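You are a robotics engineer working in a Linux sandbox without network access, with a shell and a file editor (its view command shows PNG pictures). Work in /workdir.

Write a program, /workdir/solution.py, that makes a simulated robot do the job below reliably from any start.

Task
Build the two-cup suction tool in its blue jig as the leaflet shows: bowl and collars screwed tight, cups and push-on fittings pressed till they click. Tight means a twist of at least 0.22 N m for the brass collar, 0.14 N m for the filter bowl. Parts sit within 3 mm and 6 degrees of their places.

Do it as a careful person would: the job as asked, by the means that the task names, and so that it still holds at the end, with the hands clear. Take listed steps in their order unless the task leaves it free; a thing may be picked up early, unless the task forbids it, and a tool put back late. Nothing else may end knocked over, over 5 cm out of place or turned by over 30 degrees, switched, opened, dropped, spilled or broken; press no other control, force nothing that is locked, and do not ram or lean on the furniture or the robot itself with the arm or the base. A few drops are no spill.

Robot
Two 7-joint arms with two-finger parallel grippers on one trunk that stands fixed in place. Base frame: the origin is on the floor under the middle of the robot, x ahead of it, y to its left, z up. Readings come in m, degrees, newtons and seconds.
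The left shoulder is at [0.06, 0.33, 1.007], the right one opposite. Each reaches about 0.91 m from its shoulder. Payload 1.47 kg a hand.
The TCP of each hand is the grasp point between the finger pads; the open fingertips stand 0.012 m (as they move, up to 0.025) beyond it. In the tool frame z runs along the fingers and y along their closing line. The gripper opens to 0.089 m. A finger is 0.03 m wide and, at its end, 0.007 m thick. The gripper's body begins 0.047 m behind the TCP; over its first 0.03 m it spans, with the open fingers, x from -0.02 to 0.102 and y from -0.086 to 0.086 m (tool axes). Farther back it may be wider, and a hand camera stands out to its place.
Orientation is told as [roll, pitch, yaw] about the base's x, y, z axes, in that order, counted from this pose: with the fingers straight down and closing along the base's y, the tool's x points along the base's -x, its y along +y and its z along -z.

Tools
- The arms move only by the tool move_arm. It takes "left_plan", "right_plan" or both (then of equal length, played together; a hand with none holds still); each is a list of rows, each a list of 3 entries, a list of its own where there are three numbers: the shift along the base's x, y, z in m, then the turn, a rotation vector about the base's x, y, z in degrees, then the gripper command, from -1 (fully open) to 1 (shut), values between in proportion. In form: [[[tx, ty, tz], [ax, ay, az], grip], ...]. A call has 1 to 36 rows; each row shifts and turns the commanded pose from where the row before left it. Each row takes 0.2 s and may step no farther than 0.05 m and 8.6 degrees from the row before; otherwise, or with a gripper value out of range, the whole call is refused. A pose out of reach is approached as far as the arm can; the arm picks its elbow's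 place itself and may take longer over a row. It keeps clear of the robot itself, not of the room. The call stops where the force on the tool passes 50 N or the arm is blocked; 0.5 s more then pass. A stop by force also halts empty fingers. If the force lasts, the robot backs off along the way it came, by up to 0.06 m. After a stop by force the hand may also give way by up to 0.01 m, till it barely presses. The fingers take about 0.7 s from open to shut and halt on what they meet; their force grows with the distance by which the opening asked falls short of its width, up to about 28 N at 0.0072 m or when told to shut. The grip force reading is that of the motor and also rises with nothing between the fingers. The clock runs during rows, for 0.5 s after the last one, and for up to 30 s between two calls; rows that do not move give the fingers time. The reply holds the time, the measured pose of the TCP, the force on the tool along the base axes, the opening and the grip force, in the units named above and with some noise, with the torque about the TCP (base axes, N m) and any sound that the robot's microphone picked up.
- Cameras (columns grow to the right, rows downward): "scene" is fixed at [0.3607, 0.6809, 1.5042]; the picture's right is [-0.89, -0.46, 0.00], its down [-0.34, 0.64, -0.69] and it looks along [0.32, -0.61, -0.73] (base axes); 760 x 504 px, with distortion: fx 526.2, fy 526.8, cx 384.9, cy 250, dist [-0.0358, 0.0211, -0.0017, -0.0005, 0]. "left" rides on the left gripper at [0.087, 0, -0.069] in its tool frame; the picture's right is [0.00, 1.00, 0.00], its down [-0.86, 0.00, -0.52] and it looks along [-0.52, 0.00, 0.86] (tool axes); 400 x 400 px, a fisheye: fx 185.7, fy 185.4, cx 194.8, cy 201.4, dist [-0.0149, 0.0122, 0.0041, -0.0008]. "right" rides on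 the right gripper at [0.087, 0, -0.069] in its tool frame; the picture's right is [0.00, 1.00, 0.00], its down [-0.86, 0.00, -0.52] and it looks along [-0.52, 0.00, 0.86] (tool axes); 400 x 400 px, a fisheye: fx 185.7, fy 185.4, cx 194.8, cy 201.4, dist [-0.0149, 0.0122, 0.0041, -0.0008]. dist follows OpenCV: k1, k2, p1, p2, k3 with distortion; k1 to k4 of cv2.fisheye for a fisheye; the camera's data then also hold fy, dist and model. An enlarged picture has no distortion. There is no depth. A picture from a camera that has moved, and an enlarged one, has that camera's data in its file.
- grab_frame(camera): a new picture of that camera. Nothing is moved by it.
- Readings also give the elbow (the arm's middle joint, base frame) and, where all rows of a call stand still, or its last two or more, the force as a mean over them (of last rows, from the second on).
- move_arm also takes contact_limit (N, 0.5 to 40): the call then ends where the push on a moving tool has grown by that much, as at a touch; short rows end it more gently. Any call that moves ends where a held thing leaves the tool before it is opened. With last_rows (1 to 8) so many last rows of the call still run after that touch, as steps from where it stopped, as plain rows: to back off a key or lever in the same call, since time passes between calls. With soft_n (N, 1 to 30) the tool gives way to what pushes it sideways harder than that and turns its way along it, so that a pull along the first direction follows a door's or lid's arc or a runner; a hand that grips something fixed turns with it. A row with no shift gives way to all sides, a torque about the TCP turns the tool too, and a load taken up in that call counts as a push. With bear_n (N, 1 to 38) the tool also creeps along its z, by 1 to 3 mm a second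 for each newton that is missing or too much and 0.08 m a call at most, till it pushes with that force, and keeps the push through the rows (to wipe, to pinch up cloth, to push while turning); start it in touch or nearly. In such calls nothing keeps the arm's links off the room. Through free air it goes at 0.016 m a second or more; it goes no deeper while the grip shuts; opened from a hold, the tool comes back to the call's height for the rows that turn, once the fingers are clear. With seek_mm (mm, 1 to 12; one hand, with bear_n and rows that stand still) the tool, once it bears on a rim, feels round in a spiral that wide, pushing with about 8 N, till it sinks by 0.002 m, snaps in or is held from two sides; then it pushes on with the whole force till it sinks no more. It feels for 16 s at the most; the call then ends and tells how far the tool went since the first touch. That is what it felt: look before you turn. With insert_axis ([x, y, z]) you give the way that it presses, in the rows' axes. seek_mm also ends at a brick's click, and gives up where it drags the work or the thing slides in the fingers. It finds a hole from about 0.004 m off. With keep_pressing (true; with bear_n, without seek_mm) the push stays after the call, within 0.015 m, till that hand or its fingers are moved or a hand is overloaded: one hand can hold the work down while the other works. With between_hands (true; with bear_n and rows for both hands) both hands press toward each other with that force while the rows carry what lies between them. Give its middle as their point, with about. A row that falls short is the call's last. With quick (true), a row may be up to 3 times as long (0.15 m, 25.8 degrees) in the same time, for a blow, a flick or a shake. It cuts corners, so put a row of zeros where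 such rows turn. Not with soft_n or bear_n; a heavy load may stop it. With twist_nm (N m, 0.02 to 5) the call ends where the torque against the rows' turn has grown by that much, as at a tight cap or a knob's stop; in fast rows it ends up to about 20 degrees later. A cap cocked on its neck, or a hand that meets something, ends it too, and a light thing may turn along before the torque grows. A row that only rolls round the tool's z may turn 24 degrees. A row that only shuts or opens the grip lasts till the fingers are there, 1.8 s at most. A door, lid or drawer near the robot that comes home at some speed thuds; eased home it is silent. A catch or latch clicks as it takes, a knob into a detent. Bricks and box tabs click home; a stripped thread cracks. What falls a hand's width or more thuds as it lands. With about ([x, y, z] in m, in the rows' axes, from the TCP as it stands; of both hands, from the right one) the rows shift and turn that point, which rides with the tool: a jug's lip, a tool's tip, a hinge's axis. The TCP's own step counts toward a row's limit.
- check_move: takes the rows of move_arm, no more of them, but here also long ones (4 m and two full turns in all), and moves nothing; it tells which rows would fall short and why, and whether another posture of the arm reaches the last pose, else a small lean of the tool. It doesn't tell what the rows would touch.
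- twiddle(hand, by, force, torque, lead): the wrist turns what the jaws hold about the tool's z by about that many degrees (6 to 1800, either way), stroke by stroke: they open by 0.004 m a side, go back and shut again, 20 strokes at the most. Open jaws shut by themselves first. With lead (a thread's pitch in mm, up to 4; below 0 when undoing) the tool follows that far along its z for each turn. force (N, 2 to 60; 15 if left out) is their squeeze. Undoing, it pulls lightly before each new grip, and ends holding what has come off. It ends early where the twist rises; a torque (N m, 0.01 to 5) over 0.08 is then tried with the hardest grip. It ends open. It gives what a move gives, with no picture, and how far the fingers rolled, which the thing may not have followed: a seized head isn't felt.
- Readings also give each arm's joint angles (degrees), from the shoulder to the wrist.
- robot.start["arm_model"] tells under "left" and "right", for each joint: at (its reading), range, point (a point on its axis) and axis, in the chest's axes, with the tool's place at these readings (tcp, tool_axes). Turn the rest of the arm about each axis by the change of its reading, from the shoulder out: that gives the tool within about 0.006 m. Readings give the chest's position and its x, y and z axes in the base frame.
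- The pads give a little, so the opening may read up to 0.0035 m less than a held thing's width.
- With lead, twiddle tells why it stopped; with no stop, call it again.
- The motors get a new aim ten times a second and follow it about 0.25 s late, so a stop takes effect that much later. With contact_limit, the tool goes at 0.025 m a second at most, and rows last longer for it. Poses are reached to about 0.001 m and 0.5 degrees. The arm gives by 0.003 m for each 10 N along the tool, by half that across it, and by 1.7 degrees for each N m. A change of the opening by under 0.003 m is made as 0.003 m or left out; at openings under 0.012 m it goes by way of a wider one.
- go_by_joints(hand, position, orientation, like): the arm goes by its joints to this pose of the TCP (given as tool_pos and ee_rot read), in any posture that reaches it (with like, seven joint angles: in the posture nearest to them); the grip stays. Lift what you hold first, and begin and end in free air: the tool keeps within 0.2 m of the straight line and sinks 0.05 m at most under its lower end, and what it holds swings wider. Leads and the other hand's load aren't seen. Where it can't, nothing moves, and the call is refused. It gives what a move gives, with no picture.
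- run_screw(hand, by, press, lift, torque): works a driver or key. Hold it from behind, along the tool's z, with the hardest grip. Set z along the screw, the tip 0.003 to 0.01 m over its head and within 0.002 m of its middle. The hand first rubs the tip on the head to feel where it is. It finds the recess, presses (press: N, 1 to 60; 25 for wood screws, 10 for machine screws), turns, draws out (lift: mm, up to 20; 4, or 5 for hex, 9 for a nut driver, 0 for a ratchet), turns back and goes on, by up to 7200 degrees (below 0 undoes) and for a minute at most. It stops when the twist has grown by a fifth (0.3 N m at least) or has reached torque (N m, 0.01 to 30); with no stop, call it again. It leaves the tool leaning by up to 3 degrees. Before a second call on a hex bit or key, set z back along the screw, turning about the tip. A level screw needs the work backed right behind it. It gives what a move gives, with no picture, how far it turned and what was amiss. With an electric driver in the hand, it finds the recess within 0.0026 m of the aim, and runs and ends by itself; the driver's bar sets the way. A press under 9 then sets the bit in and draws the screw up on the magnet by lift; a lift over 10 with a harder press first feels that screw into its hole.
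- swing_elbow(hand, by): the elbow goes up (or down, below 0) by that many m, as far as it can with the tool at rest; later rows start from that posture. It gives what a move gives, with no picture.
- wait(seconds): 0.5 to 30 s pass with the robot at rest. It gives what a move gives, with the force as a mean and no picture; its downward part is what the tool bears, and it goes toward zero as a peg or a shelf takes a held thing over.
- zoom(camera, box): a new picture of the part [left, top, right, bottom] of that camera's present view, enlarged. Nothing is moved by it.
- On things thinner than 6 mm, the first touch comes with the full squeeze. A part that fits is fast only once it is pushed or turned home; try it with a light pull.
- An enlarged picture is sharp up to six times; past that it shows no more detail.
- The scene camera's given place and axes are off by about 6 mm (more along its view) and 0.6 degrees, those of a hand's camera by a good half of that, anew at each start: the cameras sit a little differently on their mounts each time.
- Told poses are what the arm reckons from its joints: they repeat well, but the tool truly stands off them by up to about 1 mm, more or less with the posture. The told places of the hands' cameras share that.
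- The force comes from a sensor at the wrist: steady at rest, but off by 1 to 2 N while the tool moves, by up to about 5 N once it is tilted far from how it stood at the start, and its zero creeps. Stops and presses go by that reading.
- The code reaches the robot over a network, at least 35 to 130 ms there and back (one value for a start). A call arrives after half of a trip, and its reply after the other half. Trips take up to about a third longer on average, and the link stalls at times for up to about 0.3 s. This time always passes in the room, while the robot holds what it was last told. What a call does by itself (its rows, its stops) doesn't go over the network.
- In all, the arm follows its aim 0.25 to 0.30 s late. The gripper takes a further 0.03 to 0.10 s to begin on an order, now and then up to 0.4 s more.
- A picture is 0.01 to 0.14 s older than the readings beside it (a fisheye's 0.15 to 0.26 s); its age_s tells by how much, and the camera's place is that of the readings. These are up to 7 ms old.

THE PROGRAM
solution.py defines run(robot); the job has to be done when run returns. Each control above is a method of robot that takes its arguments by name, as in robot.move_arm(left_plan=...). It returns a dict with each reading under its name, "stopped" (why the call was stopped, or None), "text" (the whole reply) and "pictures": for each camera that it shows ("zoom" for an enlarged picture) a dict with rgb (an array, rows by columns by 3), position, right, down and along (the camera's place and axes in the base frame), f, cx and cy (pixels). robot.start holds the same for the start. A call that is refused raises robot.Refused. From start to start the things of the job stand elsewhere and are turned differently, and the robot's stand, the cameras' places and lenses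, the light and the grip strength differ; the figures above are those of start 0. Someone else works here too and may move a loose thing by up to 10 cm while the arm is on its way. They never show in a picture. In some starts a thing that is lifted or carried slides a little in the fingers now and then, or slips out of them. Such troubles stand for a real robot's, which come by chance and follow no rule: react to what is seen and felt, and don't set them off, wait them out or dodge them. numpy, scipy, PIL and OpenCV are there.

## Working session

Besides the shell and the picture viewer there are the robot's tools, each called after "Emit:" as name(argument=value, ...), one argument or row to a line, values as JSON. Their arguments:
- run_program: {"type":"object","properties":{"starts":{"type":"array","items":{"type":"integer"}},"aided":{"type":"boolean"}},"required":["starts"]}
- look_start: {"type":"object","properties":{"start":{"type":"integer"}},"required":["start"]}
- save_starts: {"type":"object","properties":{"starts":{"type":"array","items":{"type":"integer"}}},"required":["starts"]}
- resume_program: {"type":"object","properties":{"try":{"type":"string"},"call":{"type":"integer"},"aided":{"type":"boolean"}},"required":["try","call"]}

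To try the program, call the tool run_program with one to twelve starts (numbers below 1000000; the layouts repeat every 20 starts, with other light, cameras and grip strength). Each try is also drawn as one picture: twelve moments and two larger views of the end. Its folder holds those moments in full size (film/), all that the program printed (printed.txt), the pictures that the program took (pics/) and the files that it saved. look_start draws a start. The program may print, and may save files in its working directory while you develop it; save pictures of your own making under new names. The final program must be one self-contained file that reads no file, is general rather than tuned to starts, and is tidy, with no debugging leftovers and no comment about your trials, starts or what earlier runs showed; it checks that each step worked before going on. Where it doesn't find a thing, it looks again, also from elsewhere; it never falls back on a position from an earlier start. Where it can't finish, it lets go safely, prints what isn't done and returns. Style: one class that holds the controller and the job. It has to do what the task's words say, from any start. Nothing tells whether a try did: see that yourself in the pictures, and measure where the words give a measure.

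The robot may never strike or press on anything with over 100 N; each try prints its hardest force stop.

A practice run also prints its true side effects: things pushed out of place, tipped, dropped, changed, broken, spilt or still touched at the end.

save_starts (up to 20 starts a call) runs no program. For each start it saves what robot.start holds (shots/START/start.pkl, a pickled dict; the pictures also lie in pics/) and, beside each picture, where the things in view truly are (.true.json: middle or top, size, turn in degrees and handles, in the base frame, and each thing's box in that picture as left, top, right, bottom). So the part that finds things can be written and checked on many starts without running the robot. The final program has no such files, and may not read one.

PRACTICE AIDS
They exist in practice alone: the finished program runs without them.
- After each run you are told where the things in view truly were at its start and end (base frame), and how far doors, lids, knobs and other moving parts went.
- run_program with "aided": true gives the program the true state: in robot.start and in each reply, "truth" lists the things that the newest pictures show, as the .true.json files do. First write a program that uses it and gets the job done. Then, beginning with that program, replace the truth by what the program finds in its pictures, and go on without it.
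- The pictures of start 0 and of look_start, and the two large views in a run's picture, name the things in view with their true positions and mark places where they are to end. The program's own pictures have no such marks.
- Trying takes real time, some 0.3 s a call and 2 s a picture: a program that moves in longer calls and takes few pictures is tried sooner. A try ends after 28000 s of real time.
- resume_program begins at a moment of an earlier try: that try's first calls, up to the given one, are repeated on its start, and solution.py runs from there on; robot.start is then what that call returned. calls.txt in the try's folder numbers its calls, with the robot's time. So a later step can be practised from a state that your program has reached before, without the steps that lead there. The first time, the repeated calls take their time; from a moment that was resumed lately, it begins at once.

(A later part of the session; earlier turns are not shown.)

Emit:
run_program(
  starts=[212,213,214,215,216,217,218,219,220,221,222,223],
)

```text
start 212: the program ran to its end; ended at 1574 s after 985 calls; force stops 0; side effects: none; picture: runs/070_start212/film.png
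truly, at the start (base frame, m): guide bush middle [0.599, 0.142, 0.748], turned -147.0 degrees; stem spring middle [0.559, 0.206, 0.752], turned 24.0 degrees; stem sleeve middle [0.548, 0.402, 0.753], turned 34.0 degrees; guide bush middle [0.718, -0.365, 0.748], turned -88.0 degrees; stem spring middle [0.541, -0.117, 0.752], turned -50.0 degrees; stem sleeve middle [0.606, 0.033, 0.753], turned 33.0 degrees; filter element middle [0.537, 0.094, 0.755], turned 168.0 degrees; brass collar middle [0.627, 0.351, 0.746], turned -97.0 degrees; bellows cup middle [0.752, 0.355, 0.752], turned 164.0 degrees; brass collar middle [0.538, -0.223, 0.746], turned -84.0 degrees; bellows cup middle [0.647, -0.211, 0.752], turned -95.0 degrees; filter bowl middle [0.56, 0.347, 0.757], turned 95.0 degrees; vacuum sensor middle [0.63, 0.234, 0.752], turned 79.0 degrees; vacuum ejector middle [0.633, -0.075, 0.753], turned -6.0 degrees; bronze silencer middle [0.768, -0.181, 0.749], turned 132.0 degrees; tool bar middle [0.73, 0.09, 0.825], turned -90.0 degrees
truly, at the end (base frame, m): guide bush middle [0.73, 0.214, 0.814], turned -149.0 degrees; stem spring middle [0.73, 0.215, 0.834], turned 23.0 degrees; stem sleeve middle [0.73, 0.215, 0.859], turned 33.0 degrees; guide bush middle [0.729, -0.035, 0.814], turned -88.0 degrees; stem spring middle [0.73, -0.035, 0.834], turned -46.0 degrees; stem sleeve middle [0.73, -0.035, 0.859], turned 33.0 degrees; filter element middle [0.73, 0.15, 0.83], turned 139.0 degrees; brass collar middle [0.73, 0.215, 0.878], turned -107.0 degrees; bellows cup middle [0.73, 0.215, 0.897], turned 165.0 degrees; brass collar middle [0.73, -0.035, 0.878], turned -95.0 degrees; bellows cup middle [0.73, -0.035, 0.897], turned -92.0 degrees; filter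 bowl middle [0.73, 0.15, 0.83], turned -85.0 degrees; vacuum sensor middle [0.73, 0.09, 0.824], turned -91.0 degrees; vacuum ejector middle [0.73, 0.03, 0.824], turned -90.0 degrees; bronze silencer middle [0.73, 0.03, 0.846], turned -61.0 degrees
The bowl is tight at 0.23 N m.
The collar is tight at 0.29 N m.
The collar is tight at 0.39 N m.
The suction tool is built.

start 213: the program ran to its end; ended at 1473 s after 876 calls; force stops 0; side effects: none; picture: runs/070_start213/film.png
truly, at the start (base frame, m): guide bush middle [0.798, 0.011, 0.748], turned -144.0 degrees; stem spring middle [0.476, 0.1, 0.752], turned -116.0 degrees; stem sleeve middle [0.725, 0.376, 0.753], turned -129.0 degrees; guide bush middle [0.477, -0.044, 0.748], turned -131.0 degrees; stem spring middle [0.514, -0.137, 0.752], turned 178.0 degrees; stem sleeve middle [0.666, -0.222, 0.753], turned 61.0 degrees; filter element middle [0.591, 0.186, 0.755], turned 153.0 degrees; brass collar middle [0.573, 0.266, 0.746], turned 5.0 degrees; bellows cup middle [0.497, 0.251, 0.752], turned -74.0 degrees; brass collar middle [0.497, -0.333, 0.746], turned 42.0 degrees; bellows cup middle [0.702, -0.294, 0.752], turned 167.0 degrees; filter bowl middle [0.556, -0.005, 0.757], turned -26.0 degrees; vacuum sensor middle [0.589, -0.254, 0.752], turned -126.0 degrees; vacuum ejector middle [0.597, 0.07, 0.753], turned -52.0 degrees; bronze silencer middle [0.642, -0.398, 0.749], turned -41.0 degrees; tool bar middle [0.68, 0.04, 0.825], turned -90.0 degrees
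truly, at the end (base frame, m): guide bush middle [0.68, 0.165, 0.814], turned -126.0 degrees; stem spring middle [0.68, 0.165, 0.834], turned -115.0 degrees; stem sleeve middle [0.681, 0.165, 0.859], turned -129.0 degrees; guide bush middle [0.68, -0.085, 0.814], turned -130.0 degrees; stem spring middle [0.68, -0.084, 0.834], turned 177.0 degrees; stem sleeve middle [0.679, -0.085, 0.859], turned 62.0 degrees; filter element middle [0.68, 0.1, 0.83], turned 153.0 degrees; brass collar middle [0.68, 0.165, 0.878], turned -2.0 degrees; bellows cup middle [0.68, 0.165, 0.897], turned -75.0 degrees; brass collar middle [0.68, -0.085, 0.878], turned 35.0 degrees; bellows cup middle [0.68, -0.085, 0.897], turned 166.0 degrees; filter bowl middle [0.68, 0.1, 0.83], turned 69.0 degrees; vacuum sensor middle [0.68, 0.04, 0.824], turned 59.0 degrees; vacuum ejector middle [0.68, -0.02, 0.824], turned 90.0 degrees; bronze silencer middle [0.68, -0.02, 0.846], turned 123.0 degrees
The bowl is tight at 0.20 N m.
The collar is tight at 0.30 N m.
The collar is tight at 0.31 N m.
The suction tool is built.

start 214: the program ran to its end; ended at 1382 s after 839 calls; force stops 0; side effects: none; picture: runs/070_start214/film.png
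truly, at the start (base frame, m): guide bush middle [0.719, 0.009, 0.748], turned 2.0 degrees; stem spring middle [0.505, 0.308, 0.752], turned -87.0 degrees; stem sleeve middle [0.42, 0.267, 0.753], turned 136.0 degrees; guide bush middle [0.75, -0.151, 0.748], turned -4.0 degrees; stem spring middle [0.722, -0.102, 0.752], turned 175.0 degrees; stem sleeve middle [0.555, 0.035, 0.753], turned 67.0 degrees; filter element middle [0.48, 0.092, 0.755], turned 168.0 degrees; brass collar middle [0.524, 0.212, 0.746], turned -81.0 degrees; bellows cup middle [0.625, 0.494, 0.752], turned 110.0 degrees; brass collar middle [0.551, -0.121, 0.746], turned -87.0 degrees; bellows cup middle [0.761, -0.243, 0.752], turned -173.0 degrees; filter bowl middle [0.455, 0.013, 0.757], turned -162.0 degrees; vacuum sensor middle [0.737, 0.226, 0.752], turned 65.0 degrees; vacuum ejector middle [0.564, 0.306, 0.753], turned 60.0 degrees; bronze silencer middle [0.52, -0.03, 0.749], turned -90.0 degrees; tool bar middle [0.63, 0.09, 0.825], turned -90.0 degrees
truly, at the end (base frame, m): guide bush middle [0.63, 0.215, 0.814], turned -2.0 degrees; stem spring middle [0.63, 0.215, 0.834], turned -87.0 degrees; stem sleeve middle [0.63, 0.214, 0.859], turned 136.0 degrees; guide bush middle [0.63, -0.035, 0.814], turned 6.0 degrees; stem spring middle [0.63, -0.035, 0.834], turned 175.0 degrees; stem sleeve middle [0.63, -0.035, 0.859], turned 67.0 degrees; filter element middle [0.629, 0.15, 0.83], turned 169.0 degrees; brass collar middle [0.63, 0.215, 0.878], turned -92.0 degrees; bellows cup middle [0.63, 0.215, 0.897], turned 114.0 degrees; brass collar middle [0.63, -0.035, 0.878], turned -101.0 degrees; bellows cup middle [0.63, -0.035, 0.897], turned -171.0 degrees; filter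 bowl middle [0.63, 0.15, 0.83], turned -113.0 degrees; vacuum sensor middle [0.63, 0.09, 0.824], turned 123.0 degrees; vacuum ejector middle [0.63, 0.03, 0.824], turned -91.0 degrees; bronze silencer middle [0.63, 0.03, 0.846], turned 115.0 degrees
The bowl is tight at 0.19 N m.
The collar is tight at 0.38 N m.
Trying again, as the right arm was stopped on its way: stopped in row 5 (right hand): the held thing left the tool; the commanded pose is now the measured one.
The collar is tight at 0.49 N m.
The suction tool is built.

start 215: the program ran to its end; ended at 1491 s after 944 calls; force stops 0; side effects: none; picture: runs/070_start215/film.png
truly, at the start (base frame, m): guide bush middle [0.6, 0.402, 0.748], turned 19.0 degrees; stem spring middle [0.569, 0.081, 0.752], turned 106.0 degrees; stem sleeve middle [0.821, 0.114, 0.753], turned -69.0 degrees; guide bush middle [0.51, -0.195, 0.748], turned -84.0 degrees; stem spring middle [0.559, -0.244, 0.752], turned 61.0 degrees; stem sleeve middle [0.595, -0.008, 0.753], turned -37.0 degrees; filter element middle [0.53, 0.128, 0.755], turned -21.0 degrees; brass collar middle [0.699, 0.503, 0.746], turned 80.0 degrees; bellows cup middle [0.777, 0.293, 0.752], turned 124.0 degrees; brass collar middle [0.568, -0.182, 0.746], turned 64.0 degrees; bellows cup middle [0.741, -0.153, 0.752], turned -133.0 degrees; filter bowl middle [0.569, 0.484, 0.757], turned 125.0 degrees; vacuum sensor middle [0.59, 0.226, 0.752], turned 166.0 degrees; vacuum ejector middle [0.589, -0.103, 0.753], turned 69.0 degrees; bronze silencer middle [0.646, 0.09, 0.749], turned -101.0 degrees; tool bar middle [0.73, 0.09, 0.825], turned -90.0 degrees
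truly, at the end (base frame, m): guide bush middle [0.73, 0.215, 0.814], turned 14.0 degrees; stem spring middle [0.73, 0.215, 0.834], turned 108.0 degrees; stem sleeve middle [0.73, 0.215, 0.859], turned -74.0 degrees; guide bush middle [0.73, -0.036, 0.814], turned -70.0 degrees; stem spring middle [0.73, -0.036, 0.834], turned 58.0 degrees; stem sleeve middle [0.73, -0.035, 0.859], turned -39.0 degrees; filter element middle [0.73, 0.15, 0.83], turned -51.0 degrees; brass collar middle [0.73, 0.215, 0.878], turned 70.0 degrees; bellows cup middle [0.73, 0.215, 0.897], turned 126.0 degrees; brass collar middle [0.73, -0.035, 0.878], turned 52.0 degrees; bellows cup middle [0.73, -0.035, 0.897], turned -133.0 degrees; filter bowl middle [0.73, 0.15, 0.83], turned -51.0 degrees; vacuum sensor middle [0.73, 0.09, 0.824], turned 46.0 degrees; vacuum ejector middle [0.73, 0.03, 0.824], turned -90.0 degrees; bronze silencer middle [0.73, 0.03, 0.846], turned 95.0 degrees
The bowl is tight at 0.21 N m.
The collar is tight at 0.44 N m.
The collar is tight at 0.29 N m.
The suction tool is built.

start 216: the program ran to its end; ended at 1394 s after 851 calls; force stops 0; side effects: none; picture: runs/070_start216/film.png
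truly, at the start (base frame, m): guide bush middle [0.541, 0.078, 0.748], turned -157.0 degrees; stem spring middle [0.438, 0.378, 0.752], turned 176.0 degrees; stem sleeve middle [0.578, 0.494, 0.753], turned 51.0 degrees; guide bush middle [0.443, -0.248, 0.748], turned 62.0 degrees; stem spring middle [0.586, -0.196, 0.752], turned 28.0 degrees; stem sleeve middle [0.547, -0.147, 0.753], turned -93.0 degrees; filter element middle [0.458, -0.125, 0.755], turned 156.0 degrees; brass collar middle [0.488, 0.447, 0.746], turned 117.0 degrees; bellows cup middle [0.73, 0.396, 0.752], turned 159.0 degrees; brass collar middle [0.743, -0.098, 0.746], turned -68.0 degrees; bellows cup middle [0.746, -0.01, 0.752], turned 0.0 degrees; filter bowl middle [0.627, 0.35, 0.757], turned 90.0 degrees; vacuum sensor middle [0.744, 0.105, 0.752], turned 100.0 degrees; vacuum ejector middle [0.464, 0.041, 0.753], turned -174.0 degrees; bronze silencer middle [0.771, -0.201, 0.749], turned -18.0 degrees; tool bar middle [0.63, 0.09, 0.825], turned -90.0 degrees
truly, at the end (base frame, m): guide bush middle [0.63, 0.215, 0.814], turned -160.0 degrees; stem spring middle [0.63, 0.215, 0.834], turned 175.0 degrees; stem sleeve middle [0.631, 0.215, 0.859], turned 52.0 degrees; guide bush middle [0.629, -0.035, 0.814], turned 58.0 degrees; stem spring middle [0.629, -0.034, 0.834], turned 27.0 degrees; stem sleeve middle [0.629, -0.035, 0.859], turned -93.0 degrees; filter element middle [0.63, 0.15, 0.83], turned 155.0 degrees; brass collar middle [0.63, 0.215, 0.878], turned 109.0 degrees; bellows cup middle [0.63, 0.215, 0.897], turned 158.0 degrees; brass collar middle [0.63, -0.035, 0.878], turned -77.0 degrees; bellows cup middle [0.63, -0.035, 0.897], turned 0.0 degrees;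 filter bowl middle [0.63, 0.15, 0.83], turned -68.0 degrees; vacuum sensor middle [0.63, 0.09, 0.824], turned -120.0 degrees; vacuum ejector middle [0.63, 0.03, 0.824], turned 90.0 degrees; bronze silencer middle [0.63, 0.03, 0.846], turned -146.0 degrees
The bowl is tight at 0.19 N m.
The collar is tight at 0.34 N m.
The collar is tight at 0.39 N m.
The suction tool is built.

start 217: the program ran to its end; ended at 1381 s after 827 calls; force stops 0; side effects: none; picture: runs/070_start217/film.png
truly, at the start (base frame, m): guide bush middle [0.599, 0.224, 0.748], turned 53.0 degrees; stem spring middle [0.592, -0.02, 0.752], turned -82.0 degrees; stem sleeve middle [0.525, 0.11, 0.753], turned 159.0 degrees; guide bush middle [0.662, -0.269, 0.748], turned -97.0 degrees; stem spring middle [0.488, -0.212, 0.752], turned 97.0 degrees; stem sleeve middle [0.536, -0.111, 0.753], turned 159.0 degrees; filter element middle [0.573, 0.167, 0.755], turned 69.0 degrees; brass collar middle [0.787, 0.28, 0.746], turned 168.0 degrees; bellows cup middle [0.79, 0.45, 0.752], turned 43.0 degrees; brass collar middle [0.509, -0.334, 0.746], turned 26.0 degrees; bellows cup middle [0.701, -0.179, 0.752], turned 172.0 degrees; filter bowl middle [0.511, 0.217, 0.757], turned -85.0 degrees; vacuum sensor middle [0.544, -0.265, 0.752], turned 56.0 degrees; vacuum ejector middle [0.552, -0.167, 0.753], turned -16.0 degrees; bronze silencer middle [0.774, -0.32, 0.749], turned 56.0 degrees; tool bar middle [0.68, 0.04, 0.825], turned -90.0 degrees
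truly, at the end (base frame, m): guide bush middle [0.68, 0.165, 0.814], turned 56.0 degrees; stem spring middle [0.68, 0.165, 0.834], turned -82.0 degrees; stem sleeve middle [0.68, 0.165, 0.859], turned 159.0 degrees; guide bush middle [0.681, -0.085, 0.814], turned -100.0 degrees; stem spring middle [0.68, -0.085, 0.834], turned 89.0 degrees; stem sleeve middle [0.68, -0.085, 0.859], turned 159.0 degrees; filter element middle [0.68, 0.1, 0.83], turned 68.0 degrees; brass collar middle [0.68, 0.165, 0.878], turned 157.0 degrees; bellows cup middle [0.68, 0.165, 0.897], turned 43.0 degrees; brass collar middle [0.68, -0.085, 0.878], turned 14.0 degrees; bellows cup middle [0.68, -0.085, 0.897], turned 174.0 degrees; filter bowl middle [0.68, 0.1, 0.83], turned 83.0 degrees; vacuum sensor middle [0.68, 0.04, 0.824], turned -136.0 degrees; vacuum ejector middle [0.68, -0.02, 0.824], turned -90.0 degrees; bronze silencer middle [0.68, -0.02, 0.846], turned -18.0 degrees
The bowl is tight at 0.21 N m.
The collar is tight at 0.41 N m.
The collar is tight at 0.46 N m.
The suction tool is built.

start 218: the program ran to its end; ended at 2680 s after 1537 calls; force stops 0; side effects: suction sleeve on the floor; picture: runs/070_start218/film.png
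truly, at the start (base frame, m): guide bush middle [0.591, 0.465, 0.748], turned -17.0 degrees; stem spring middle [0.6, 0.102, 0.752], turned -72.0 degrees; stem sleeve middle [0.502, 0.476, 0.753], turned -62.0 degrees; guide bush middle [0.506, 0.08, 0.748], turned -164.0 degrees; stem spring middle [0.577, -0.035, 0.752], turned 86.0 degrees; stem sleeve middle [0.768, 0.083, 0.753], turned 161.0 degrees; filter element middle [0.514, -0.065, 0.755], turned 97.0 degrees; brass collar middle [0.69, 0.328, 0.746], turned 78.0 degrees; bellows cup middle [0.56, 0.279, 0.752], turned -117.0 degrees; brass collar middle [0.778, -0.022, 0.746], turned -14.0 degrees; bellows cup middle [0.591, -0.221, 0.752], turned -109.0 degrees; filter bowl middle [0.53, 0.358, 0.757], turned 106.0 degrees; vacuum sensor middle [0.628, 0.389, 0.752], turned 178.0 degrees; vacuum ejector middle [0.602, -0.089, 0.753], turned 103.0 degrees; bronze silencer middle [0.542, 0.141, 0.749], turned 12.0 degrees; tool bar middle [0.68, 0.09, 0.825], turned -90.0 degrees
truly, at the end (base frame, m): guide bush middle [0.68, 0.215, 0.814], turned -18.0 degrees; stem spring middle [0.68, 0.215, 0.834], turned -76.0 degrees; stem sleeve middle [0.681, 0.215, 0.859], turned -61.0 degrees; guide bush middle [0.68, -0.035, 0.814], turned -178.0 degrees; stem spring middle [0.679, -0.035, 0.834], turned 172.0 degrees; stem sleeve middle [0.165, -0.463, 0.012], turned 169.0 degrees; filter element middle [0.68, 0.15, 0.83], turned 97.0 degrees; brass collar middle [0.69, 0.328, 0.746], turned 78.0 degrees; bellows cup middle [0.56, 0.279, 0.752], turned -117.0 degrees; brass collar middle [0.778, -0.022, 0.746], turned -14.0 degrees; bellows cup middle [0.591, -0.221, 0.752], turned -109.0 degrees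; filter bowl middle [0.68, 0.15, 0.83], turned 95.0 degrees; vacuum sensor middle [0.68, 0.09, 0.824], turned -34.0 degrees; vacuum ejector middle [0.68, 0.03, 0.824], turned -90.0 degrees; bronze silencer middle [0.68, 0.03, 0.846], turned 120.0 degrees
Trying again, as the left arm was stopped on its way: stopped in row 4 (left hand): the held thing left the tool; the commanded pose is now the measured one.
The bowl is tight at 0.21 N m.
Trying again, as the right arm was stopped on its way: stopped in row 8 (right hand): the held thing left the tool; the commanded pose is now the measured one.
Trying again, as the right arm was stopped on its way: stopped in row 2 (right hand): the held thing left the tool; the commanded pose is now the measured one.
Trying again, as the left arm was stopped on its way: stopped in row 1 (left hand): the held thing left the tool; the commanded pose is now the measured one.
Trying again, as the left arm was stopped on its way: stopped in row 4 (left hand): the held thing left the tool; the commanded pose is now the measured one.
Trying again, as no loose sleeve is to be seen.
Trying again, as no loose sleeve is to be seen.
Trying again, as no loose sleeve is to be seen.
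Trying again, as no loose sleeve is to be seen.
Trying again, as no loose sleeve is to be seen.
Trying again, as no loose sleeve is to be seen.
Giving up: no loose sleeve is to be seen. Not done: sleeve, collar, collar, cup, cup, the check of the whole.

start 219: the program ran to its end; ended at 1519 s after 921 calls; force stops 0; side effects: none; picture: runs/070_start219/film.png
truly, at the start (base frame, m): guide bush middle [0.574, 0.291, 0.748], turned -37.0 degrees; stem spring middle [0.714, 0.331, 0.752], turned -171.0 degrees; stem sleeve middle [0.508, 0.191, 0.753], turned -117.0 degrees; guide bush middle [0.523, 0.133, 0.748], turned -128.0 degrees; stem spring middle [0.696, -0.145, 0.752], turned -15.0 degrees; stem sleeve middle [0.646, -0.153, 0.753], turned 125.0 degrees; filter element middle [0.511, 0.385, 0.755], turned -177.0 degrees; brass collar middle [0.717, 0.464, 0.746], turned 80.0 degrees; bellows cup middle [0.568, 0.519, 0.752], turned 90.0 degrees; brass collar middle [0.491, -0.111, 0.746], turned -165.0 degrees; bellows cup middle [0.606, -0.295, 0.752], turned 157.0 degrees; filter bowl middle [0.747, 0.119, 0.757], turned -75.0 degrees; vacuum sensor middle [0.563, 0.052, 0.752], turned -124.0 degrees; vacuum ejector middle [0.617, -0.056, 0.753], turned 12.0 degrees; bronze silencer middle [0.771, -0.21, 0.749], turned 6.0 degrees; tool bar middle [0.68, 0.14, 0.825], turned -90.0 degrees
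truly, at the end (base frame, m): guide bush middle [0.68, 0.265, 0.814], turned -40.0 degrees; stem spring middle [0.68, 0.265, 0.834], turned -164.0 degrees; stem sleeve middle [0.68, 0.265, 0.859], turned -118.0 degrees; guide bush middle [0.68, 0.015, 0.814], turned -136.0 degrees; stem spring middle [0.68, 0.015, 0.834], turned -17.0 degrees; stem sleeve middle [0.68, 0.014, 0.859], turned 124.0 degrees; filter element middle [0.68, 0.2, 0.83], turned -177.0 degrees; brass collar middle [0.68, 0.265, 0.878], turned 68.0 degrees; bellows cup middle [0.68, 0.265, 0.897], turned 89.0 degrees; brass collar middle [0.68, 0.015, 0.878], turned -177.0 degrees; bellows cup middle [0.68, 0.015, 0.897], turned 149.0 degrees; filter bowl middle [0.68, 0.2, 0.83], turned -129.0 degrees; vacuum sensor middle [0.68, 0.14, 0.824], turned 77.0 degrees; vacuum ejector middle [0.68, 0.08, 0.824], turned -90.0 degrees; bronze silencer middle [0.68, 0.08, 0.846], turned 177.0 degrees
The bowl is tight at 0.21 N m.
The collar is tight at 0.46 N m.
The collar is tight at 0.47 N m.
Trying again, as the cup did not click.
The suction tool is built.

start 220: the program ran to its end; ended at 1413 s after 854 calls; force stops 0; side effects: none; picture: runs/070_start220/film.png
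truly, at the start (base frame, m): guide bush middle [0.741, 0.364, 0.748], turned -86.0 degrees; stem spring middle [0.615, 0.33, 0.752], turned -62.0 degrees; stem sleeve middle [0.571, 0.147, 0.753], turned 82.0 degrees; guide bush middle [0.58, -0.223, 0.748], turned 138.0 degrees; stem spring middle [0.527, 0.132, 0.752], turned -135.0 degrees; stem sleeve middle [0.79, 0.083, 0.753], turned -176.0 degrees; filter element middle [0.705, 0.412, 0.755], turned 67.0 degrees; brass collar middle [0.748, 0.302, 0.746], turned -94.0 degrees; bellows cup middle [0.577, 0.233, 0.752], turned 13.0 degrees; brass collar middle [0.777, -0.123, 0.746], turned -43.0 degrees; bellows cup middle [0.68, -0.283, 0.752], turned -157.0 degrees; filter bowl middle [0.584, -0.12, 0.757], turned -148.0 degrees; vacuum sensor middle [0.552, 0.385, 0.752], turned -148.0 degrees; vacuum ejector middle [0.521, 0.005, 0.753], turned 47.0 degrees; bronze silencer middle [0.766, -0.062, 0.749], turned -165.0 degrees; tool bar middle [0.68, 0.09, 0.825], turned -90.0 degrees
truly, at the end (base frame, m): guide bush middle [0.68, 0.215, 0.814], turned -84.0 degrees; stem spring middle [0.68, 0.214, 0.834], turned -64.0 degrees; stem sleeve middle [0.68, 0.215, 0.859], turned 82.0 degrees; guide bush middle [0.68, -0.035, 0.814], turned 139.0 degrees; stem spring middle [0.68, -0.035, 0.834], turned -135.0 degrees; stem sleeve middle [0.68, -0.035, 0.859], turned -177.0 degrees; filter element middle [0.68, 0.15, 0.83], turned 34.0 degrees; brass collar middle [0.68, 0.215, 0.878], turned -105.0 degrees; bellows cup middle [0.68, 0.215, 0.897], turned 12.0 degrees; brass collar middle [0.68, -0.035, 0.878], turned -52.0 degrees; bellows cup middle [0.68, -0.035, 0.897], turned -144.0 degrees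; filter bowl middle [0.68, 0.15, 0.83], turned 51.0 degrees; vacuum sensor middle [0.68, 0.09, 0.824], turned 75.0 degrees; vacuum ejector middle [0.68, 0.03, 0.824], turned -90.0 degrees; bronze silencer middle [0.68, 0.03, 0.846], turned -30.0 degrees
The bowl is tight at 0.21 N m.
The collar is tight at 0.43 N m.
The collar is tight at 0.34 N m.
The suction tool is built.

start 221: the program ran to its end; ended at 1771 s after 1046 calls; force stops 0; side effects: none; picture: runs/070_start221/film.png
truly, at the start (base frame, m): guide bush middle [0.543, 0.132, 0.748], turned 31.0 degrees; stem spring middle [0.469, 0.242, 0.752], turned -93.0 degrees; stem sleeve middle [0.545, 0.048, 0.753], turned -41.0 degrees; guide bush middle [0.498, -0.098, 0.748], turned -116.0 degrees; stem spring middle [0.763, -0.048, 0.752], turned 107.0 degrees; stem sleeve middle [0.573, -0.122, 0.753], turned 101.0 degrees; filter element middle [0.65, 0.344, 0.755], turned -97.0 degrees; brass collar middle [0.771, 0.442, 0.746], turned -144.0 degrees; bellows cup middle [0.577, 0.441, 0.752], turned -58.0 degrees; brass collar middle [0.571, -0.054, 0.746], turned -42.0 degrees; bellows cup middle [0.718, -0.194, 0.752], turned 146.0 degrees; filter bowl middle [0.767, 0.128, 0.757], turned -62.0 degrees; vacuum sensor middle [0.645, -0.163, 0.752], turned 15.0 degrees; vacuum ejector middle [0.525, 0.303, 0.753], turned -67.0 degrees; bronze silencer middle [0.77, 0.197, 0.749], turned 46.0 degrees; tool bar middle [0.68, 0.14, 0.825], turned -90.0 degrees
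truly, at the end (base frame, m): guide bush middle [0.681, 0.265, 0.814], turned 28.0 degrees; stem spring middle [0.68, 0.265, 0.834], turned -93.0 degrees; stem sleeve middle [0.68, 0.265, 0.859], turned -42.0 degrees; guide bush middle [0.68, 0.016, 0.814], turned -117.0 degrees; stem spring middle [0.679, 0.016, 0.834], turned 107.0 degrees; stem sleeve middle [0.68, 0.016, 0.859], turned 102.0 degrees; filter element middle [0.68, 0.2, 0.83], turned -98.0 degrees; brass collar middle [0.68, 0.266, 0.878], turned -154.0 degrees; bellows cup middle [0.68, 0.266, 0.897], turned 60.0 degrees; brass collar middle [0.68, 0.016, 0.878], turned -52.0 degrees; bellows cup middle [0.68, 0.016, 0.897], turned 148.0 degrees; filter bowl middle [0.68, 0.201, 0.83], turned -115.0 degrees; vacuum sensor middle [0.68, 0.141, 0.824], turned -176.0 degrees; vacuum ejector middle [0.68, 0.081, 0.824], turned 89.0 degrees; bronze silencer middle [0.68, 0.081, 0.846], turned -60.0 degrees
The bowl is tight at 0.20 N m.
The collar is tight at 0.29 N m.
The collar is tight at 0.35 N m.
Trying again, as the left arm was stopped on its way: stopped in row 16 (left hand): the held thing left the tool; the commanded pose is now the measured one.
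The suction tool is built.

start 222: the program ran to its end; ended at 1481 s after 967 calls; force stops 0; side effects: none; picture: runs/070_start222/film.png
truly, at the start (base frame, m): guide bush middle [0.638, 0.446, 0.748], turned -87.0 degrees; stem spring middle [0.55, 0.32, 0.752], turned 62.0 degrees; stem sleeve middle [0.723, 0.433, 0.753], turned -174.0 degrees; guide bush middle [0.57, -0.147, 0.748], turned 36.0 degrees; stem spring middle [0.571, 0.16, 0.752], turned -35.0 degrees; stem sleeve middle [0.809, -0.051, 0.753], turned -137.0 degrees; filter element middle [0.616, 0.265, 0.755], turned -177.0 degrees; brass collar middle [0.676, 0.254, 0.746], turned -146.0 degrees; bellows cup middle [0.641, 0.37, 0.752], turned -135.0 degrees; brass collar middle [0.619, 0.104, 0.746], turned -71.0 degrees; bellows cup middle [0.654, -0.094, 0.752], turned 50.0 degrees; filter bowl middle [0.859, 0.288, 0.757], turned -49.0 degrees; vacuum sensor middle [0.689, 0.15, 0.752], turned -126.0 degrees; vacuum ejector middle [0.751, -0.12, 0.753], turned -83.0 degrees; bronze silencer middle [0.677, 0.081, 0.749], turned 101.0 degrees
truly, at the end (base frame, m): guide bush middle [0.78, 0.265, 0.814], turned -91.0 degrees; stem spring middle [0.78, 0.265, 0.834], turned 64.0 degrees; stem sleeve middle [0.78, 0.265, 0.859], turned -175.0 degrees; guide bush middle [0.78, 0.015, 0.814], turned 65.0 degrees; stem spring middle [0.78, 0.014, 0.834], turned -49.0 degrees; stem sleeve middle [0.78, 0.015, 0.859], turned -166.0 degrees; filter element middle [0.78, 0.2, 0.83], turned -161.0 degrees; brass collar middle [0.78, 0.265, 0.878], turned -158.0 degrees; bellows cup middle [0.78, 0.265, 0.897], turned -135.0 degrees; brass collar middle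 [0.78, 0.015, 0.878], turned -77.0 degrees; bellows cup middle [0.78, 0.015, 0.897], turned 47.0 degrees; filter bowl middle [0.78, 0.2, 0.83], turned -156.0 degrees; vacuum sensor middle [0.78, 0.14, 0.824], turned 107.0 degrees; vacuum ejector middle [0.78, 0.08, 0.824], turned 90.0 degrees; bronze silencer middle [0.78, 0.08, 0.846], turned -136.0 degrees
The bowl is tight at 0.19 N m.
The collar is tight at 0.45 N m.
Trying again, as the fingers did not close on the collar.
The collar is tight at 0.30 N m.
The suction tool is built.

start 223: the program ran to its end; ended at 1391 s after 830 calls; force stops 0; side effects: none; picture: runs/070_start223/film.png
truly, at the start (base frame, m): guide bush middle [0.576, 0.466, 0.748], turned -135.0 degrees; stem spring middle [0.492, -0.004, 0.752], turned 158.0 degrees; stem sleeve middle [0.456, 0.081, 0.753], turned 1.0 degrees; guide bush middle [0.555, -0.028, 0.748], turned -85.0 degrees; stem spring middle [0.645, -0.215, 0.752], turned -120.0 degrees; stem sleeve middle [0.544, 0.058, 0.753], turned -10.0 degrees; filter element middle [0.664, 0.563, 0.755], turned -77.0 degrees; brass collar middle [0.548, 0.124, 0.746], turned 49.0 degrees; bellows cup middle [0.708, 0.389, 0.752], turned -82.0 degrees; brass collar middle [0.579, -0.365, 0.746], turned -175.0 degrees; bellows cup middle [0.469, -0.1, 0.752], turned -21.0 degrees; filter bowl middle [0.585, -0.165, 0.757], turned -148.0 degrees; vacuum sensor middle [0.428, 0.266, 0.752], turned -111.0 degrees; vacuum ejector middle [0.652, -0.153, 0.753], turned -108.0 degrees; bronze silencer middle [0.64, -0.262, 0.749], turned -82.0 degrees; tool bar middle [0.63, 0.09, 0.825], turned -90.0 degrees
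truly, at the end (base frame, m): guide bush middle [0.63, 0.215, 0.814], turned -136.0 degrees; stem spring middle [0.63, 0.215, 0.834], turned 159.0 degrees; stem sleeve middle [0.63, 0.215, 0.859], turned 0.0 degrees; guide bush middle [0.63, -0.035, 0.814], turned -85.0 degrees; stem spring middle [0.63, -0.036, 0.834], turned -123.0 degrees; stem sleeve middle [0.63, -0.035, 0.859], turned -11.0 degrees; filter element middle [0.63, 0.15, 0.83], turned -77.0 degrees; brass collar middle [0.63, 0.215, 0.878], turned 41.0 degrees; bellows cup middle [0.63, 0.215, 0.897], turned -84.0 degrees; brass collar middle [0.63, -0.035, 0.878], turned 173.0 degrees; bellows cup middle [0.63, -0.035, 0.897], turned -15.0 degrees; filter bowl middle [0.63, 0.15, 0.83], turned -27.0 degrees; vacuum sensor middle [0.63, 0.09, 0.824], turned 149.0 degrees; vacuum ejector middle [0.63, 0.03, 0.824], turned 90.0 degrees; bronze silencer middle [0.63, 0.03, 0.846], turned 89.0 degrees
The bowl is tight at 0.21 N m.
The collar is tight at 0.33 N m.
The collar is tight at 0.44 N m.
The suction tool is built.
```

```bash
cd /workdir; cp dev/final.py dev/final_070.py; cp -r dev/src dev/src_070; ls runs/070_start218; cat runs/070_start218/printed.txt; grep -n "left the tool\|thud" runs/070_start218/calls.txt | cut -c1-260
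```

```text
calls.txt
film
film.png
pics
printed.txt
solution.py
Trying again, as the left arm was stopped on its way: stopped in row 4 (left hand): the held thing left the tool; the commanded pose is now the measured one.
The bowl is tight at 0.21 N m.
Trying again, as the right arm was stopped on its way: stopped in row 8 (right hand): the held thing left the tool; the commanded pose is now the measured one.
Trying again, as the right arm was stopped on its way: stopped in row 2 (right hand): the held thing left the tool; the commanded pose is now the measured one.
Trying again, as the left arm was stopped on its way: stopped in row 1 (left hand): the held thing left the tool; the commanded pose is now the measured one.
Trying again, as the left arm was stopped on its way: stopped in row 4 (left hand): the held thing left the tool; the commanded pose is now the measured one.
Trying again, as no loose sleeve is to be seen.
Trying again, as no loose sleeve is to be seen.
Trying again, as no loose sleeve is to be seen.
Trying again, as no loose sleeve is to be seen.
Trying again, as no loose sleeve is to be seen.
Trying again, as no loose sleeve is to be seen.
Giving up: no loose sleeve is to be seen. Not done: sleeve, collar, collar, cup, cup, the check of the whole.
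```

View /workdir/runs/070_start218/film.png

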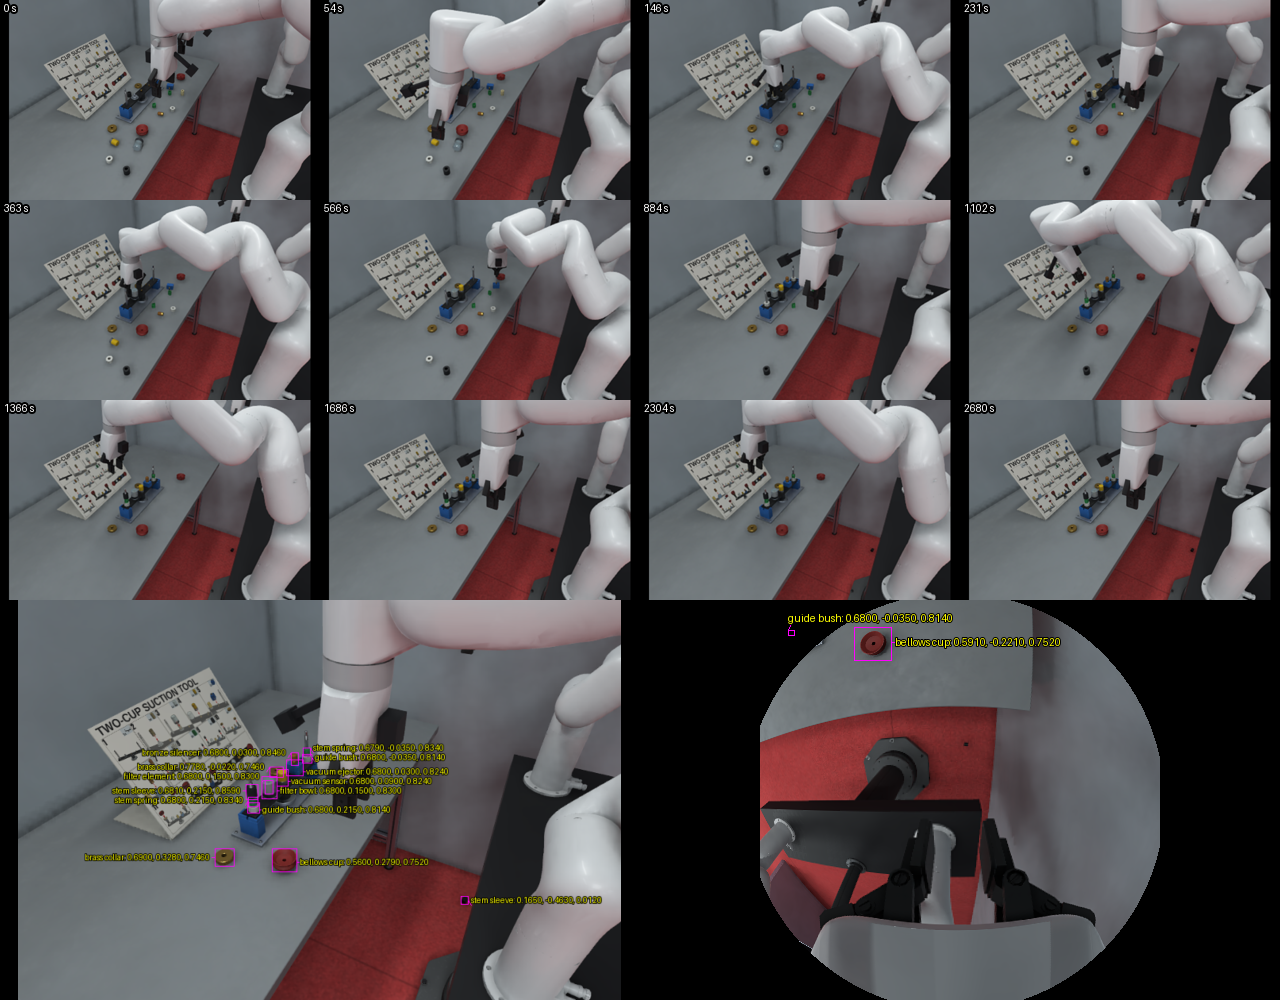

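```bash
cd /workdir; head -5 runs/070_start218/calls.txt | cut -c1-250; awk 'NR>560 && NR<660' runs/070_start218/calls.txt | cut -c1-200
```

```text
1 3.8 s go_by_joints
2 7.2 s go_by_joints
3 7.2 s check_move
4 11.0 s move_arm
5 11.0 s grab_frame
561 910.0 s go_by_joints
562 910.0 s check_move
563 913.6 s move_arm
564 913.6 s zoom
565 944.5 s swing_elbow
566 944.5 s check_move
567 948.1 s move_arm
568 948.2 s check_move
569 954.3 s move_arm
570 955.3 s move_arm
571 955.3 s zoom
572 956.5 s move_arm
573 959.3 s move_arm
574 960.2 s move_arm
575 961.4 s move_arm
576 962.6 s swing_elbow
577 962.7 s check_move
578 968.2 s move_arm
579 968.3 s zoom
580 970.3 s move_arm
581 972.4 s move_arm
582 973.3 s move_arm
583 974.9 s move_arm
584 979.0 s check_move
585 985.0 s move_arm
586 985.1 s check_move
587 989.4 s move_arm
588 990.4 s move_arm
589 990.4 s zoom
590 991.8 s move_arm
591 994.6 s move_arm
592 995.5 s move_arm
593 996.7 s move_arm
594 996.9 s check_move
595 1001.1 s move_arm
596 1001.1 s zoom
597 1001.2 s zoom
598 1001.3 s check_move
599 1004.1 s move_arm
600 1005.1 s wait
601 1007.5 s move_arm
602 1008.9 s move_arm
603 1009.6 s move_arm
604 1010.4 s move_arm
605 1011.2 s move_arm
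606 1013.9 s move_arm
607 1015.5 s move_arm
608 1016.5 s move_arm
609 1018.2 s move_arm
610 1018.2 s zoom
611 1022.2 s check_move
612 1026.4 s move_arm
613 1026.4 s check_move
614 1031.0 s move_arm
615 1032.3 s move_arm
616 1032.3 s zoom
617 1033.4 s move_arm
618 1036.2 s move_arm
619 1037.2 s move_arm
620 1038.3 s move_arm
621 1038.4 s check_move
622 1041.5 s move_arm
623 1041.6 s zoom
624 1041.6 s zoom
625 1041.8 s check_move
626 1044.5 s move_arm
627 1045.6 s wait
628 1046.3 s move_arm
629 1047.1 s move_arm
630 1047.8 s move_arm
631 1050.2 s move_arm
632 1053.5 s move_arm
633 1055.1 s move_arm
634 1056.1 s move_arm
635 1057.8 s move_arm
636 1057.9 s zoom
637 1058.4 s check_move
638 1061.9 s move_arm
639 1062.9 s move_arm
640 1062.9 s zoom
641 1064.3 s move_arm
642 1067.1 s move_arm
643 1068.4 s move_arm
644 1069.6 s move_arm
645 1069.7 s check_move
646 1075.1 s move_arm
647 1075.1 s zoom
648 1075.2 s zoom
649 1075.3 s check_move
650 1076.5 s move_arm
651 1076.6 s check_move
652 1081.3 s move_arm
653 1081.4 s check_move
654 1085.3 s move_arm
655 1085.4 s zoom
656 1087.0 s swing_elbow
657 1087.0 s check_move
658 1091.0 s move_arm
659 1091.1 s check_move
```

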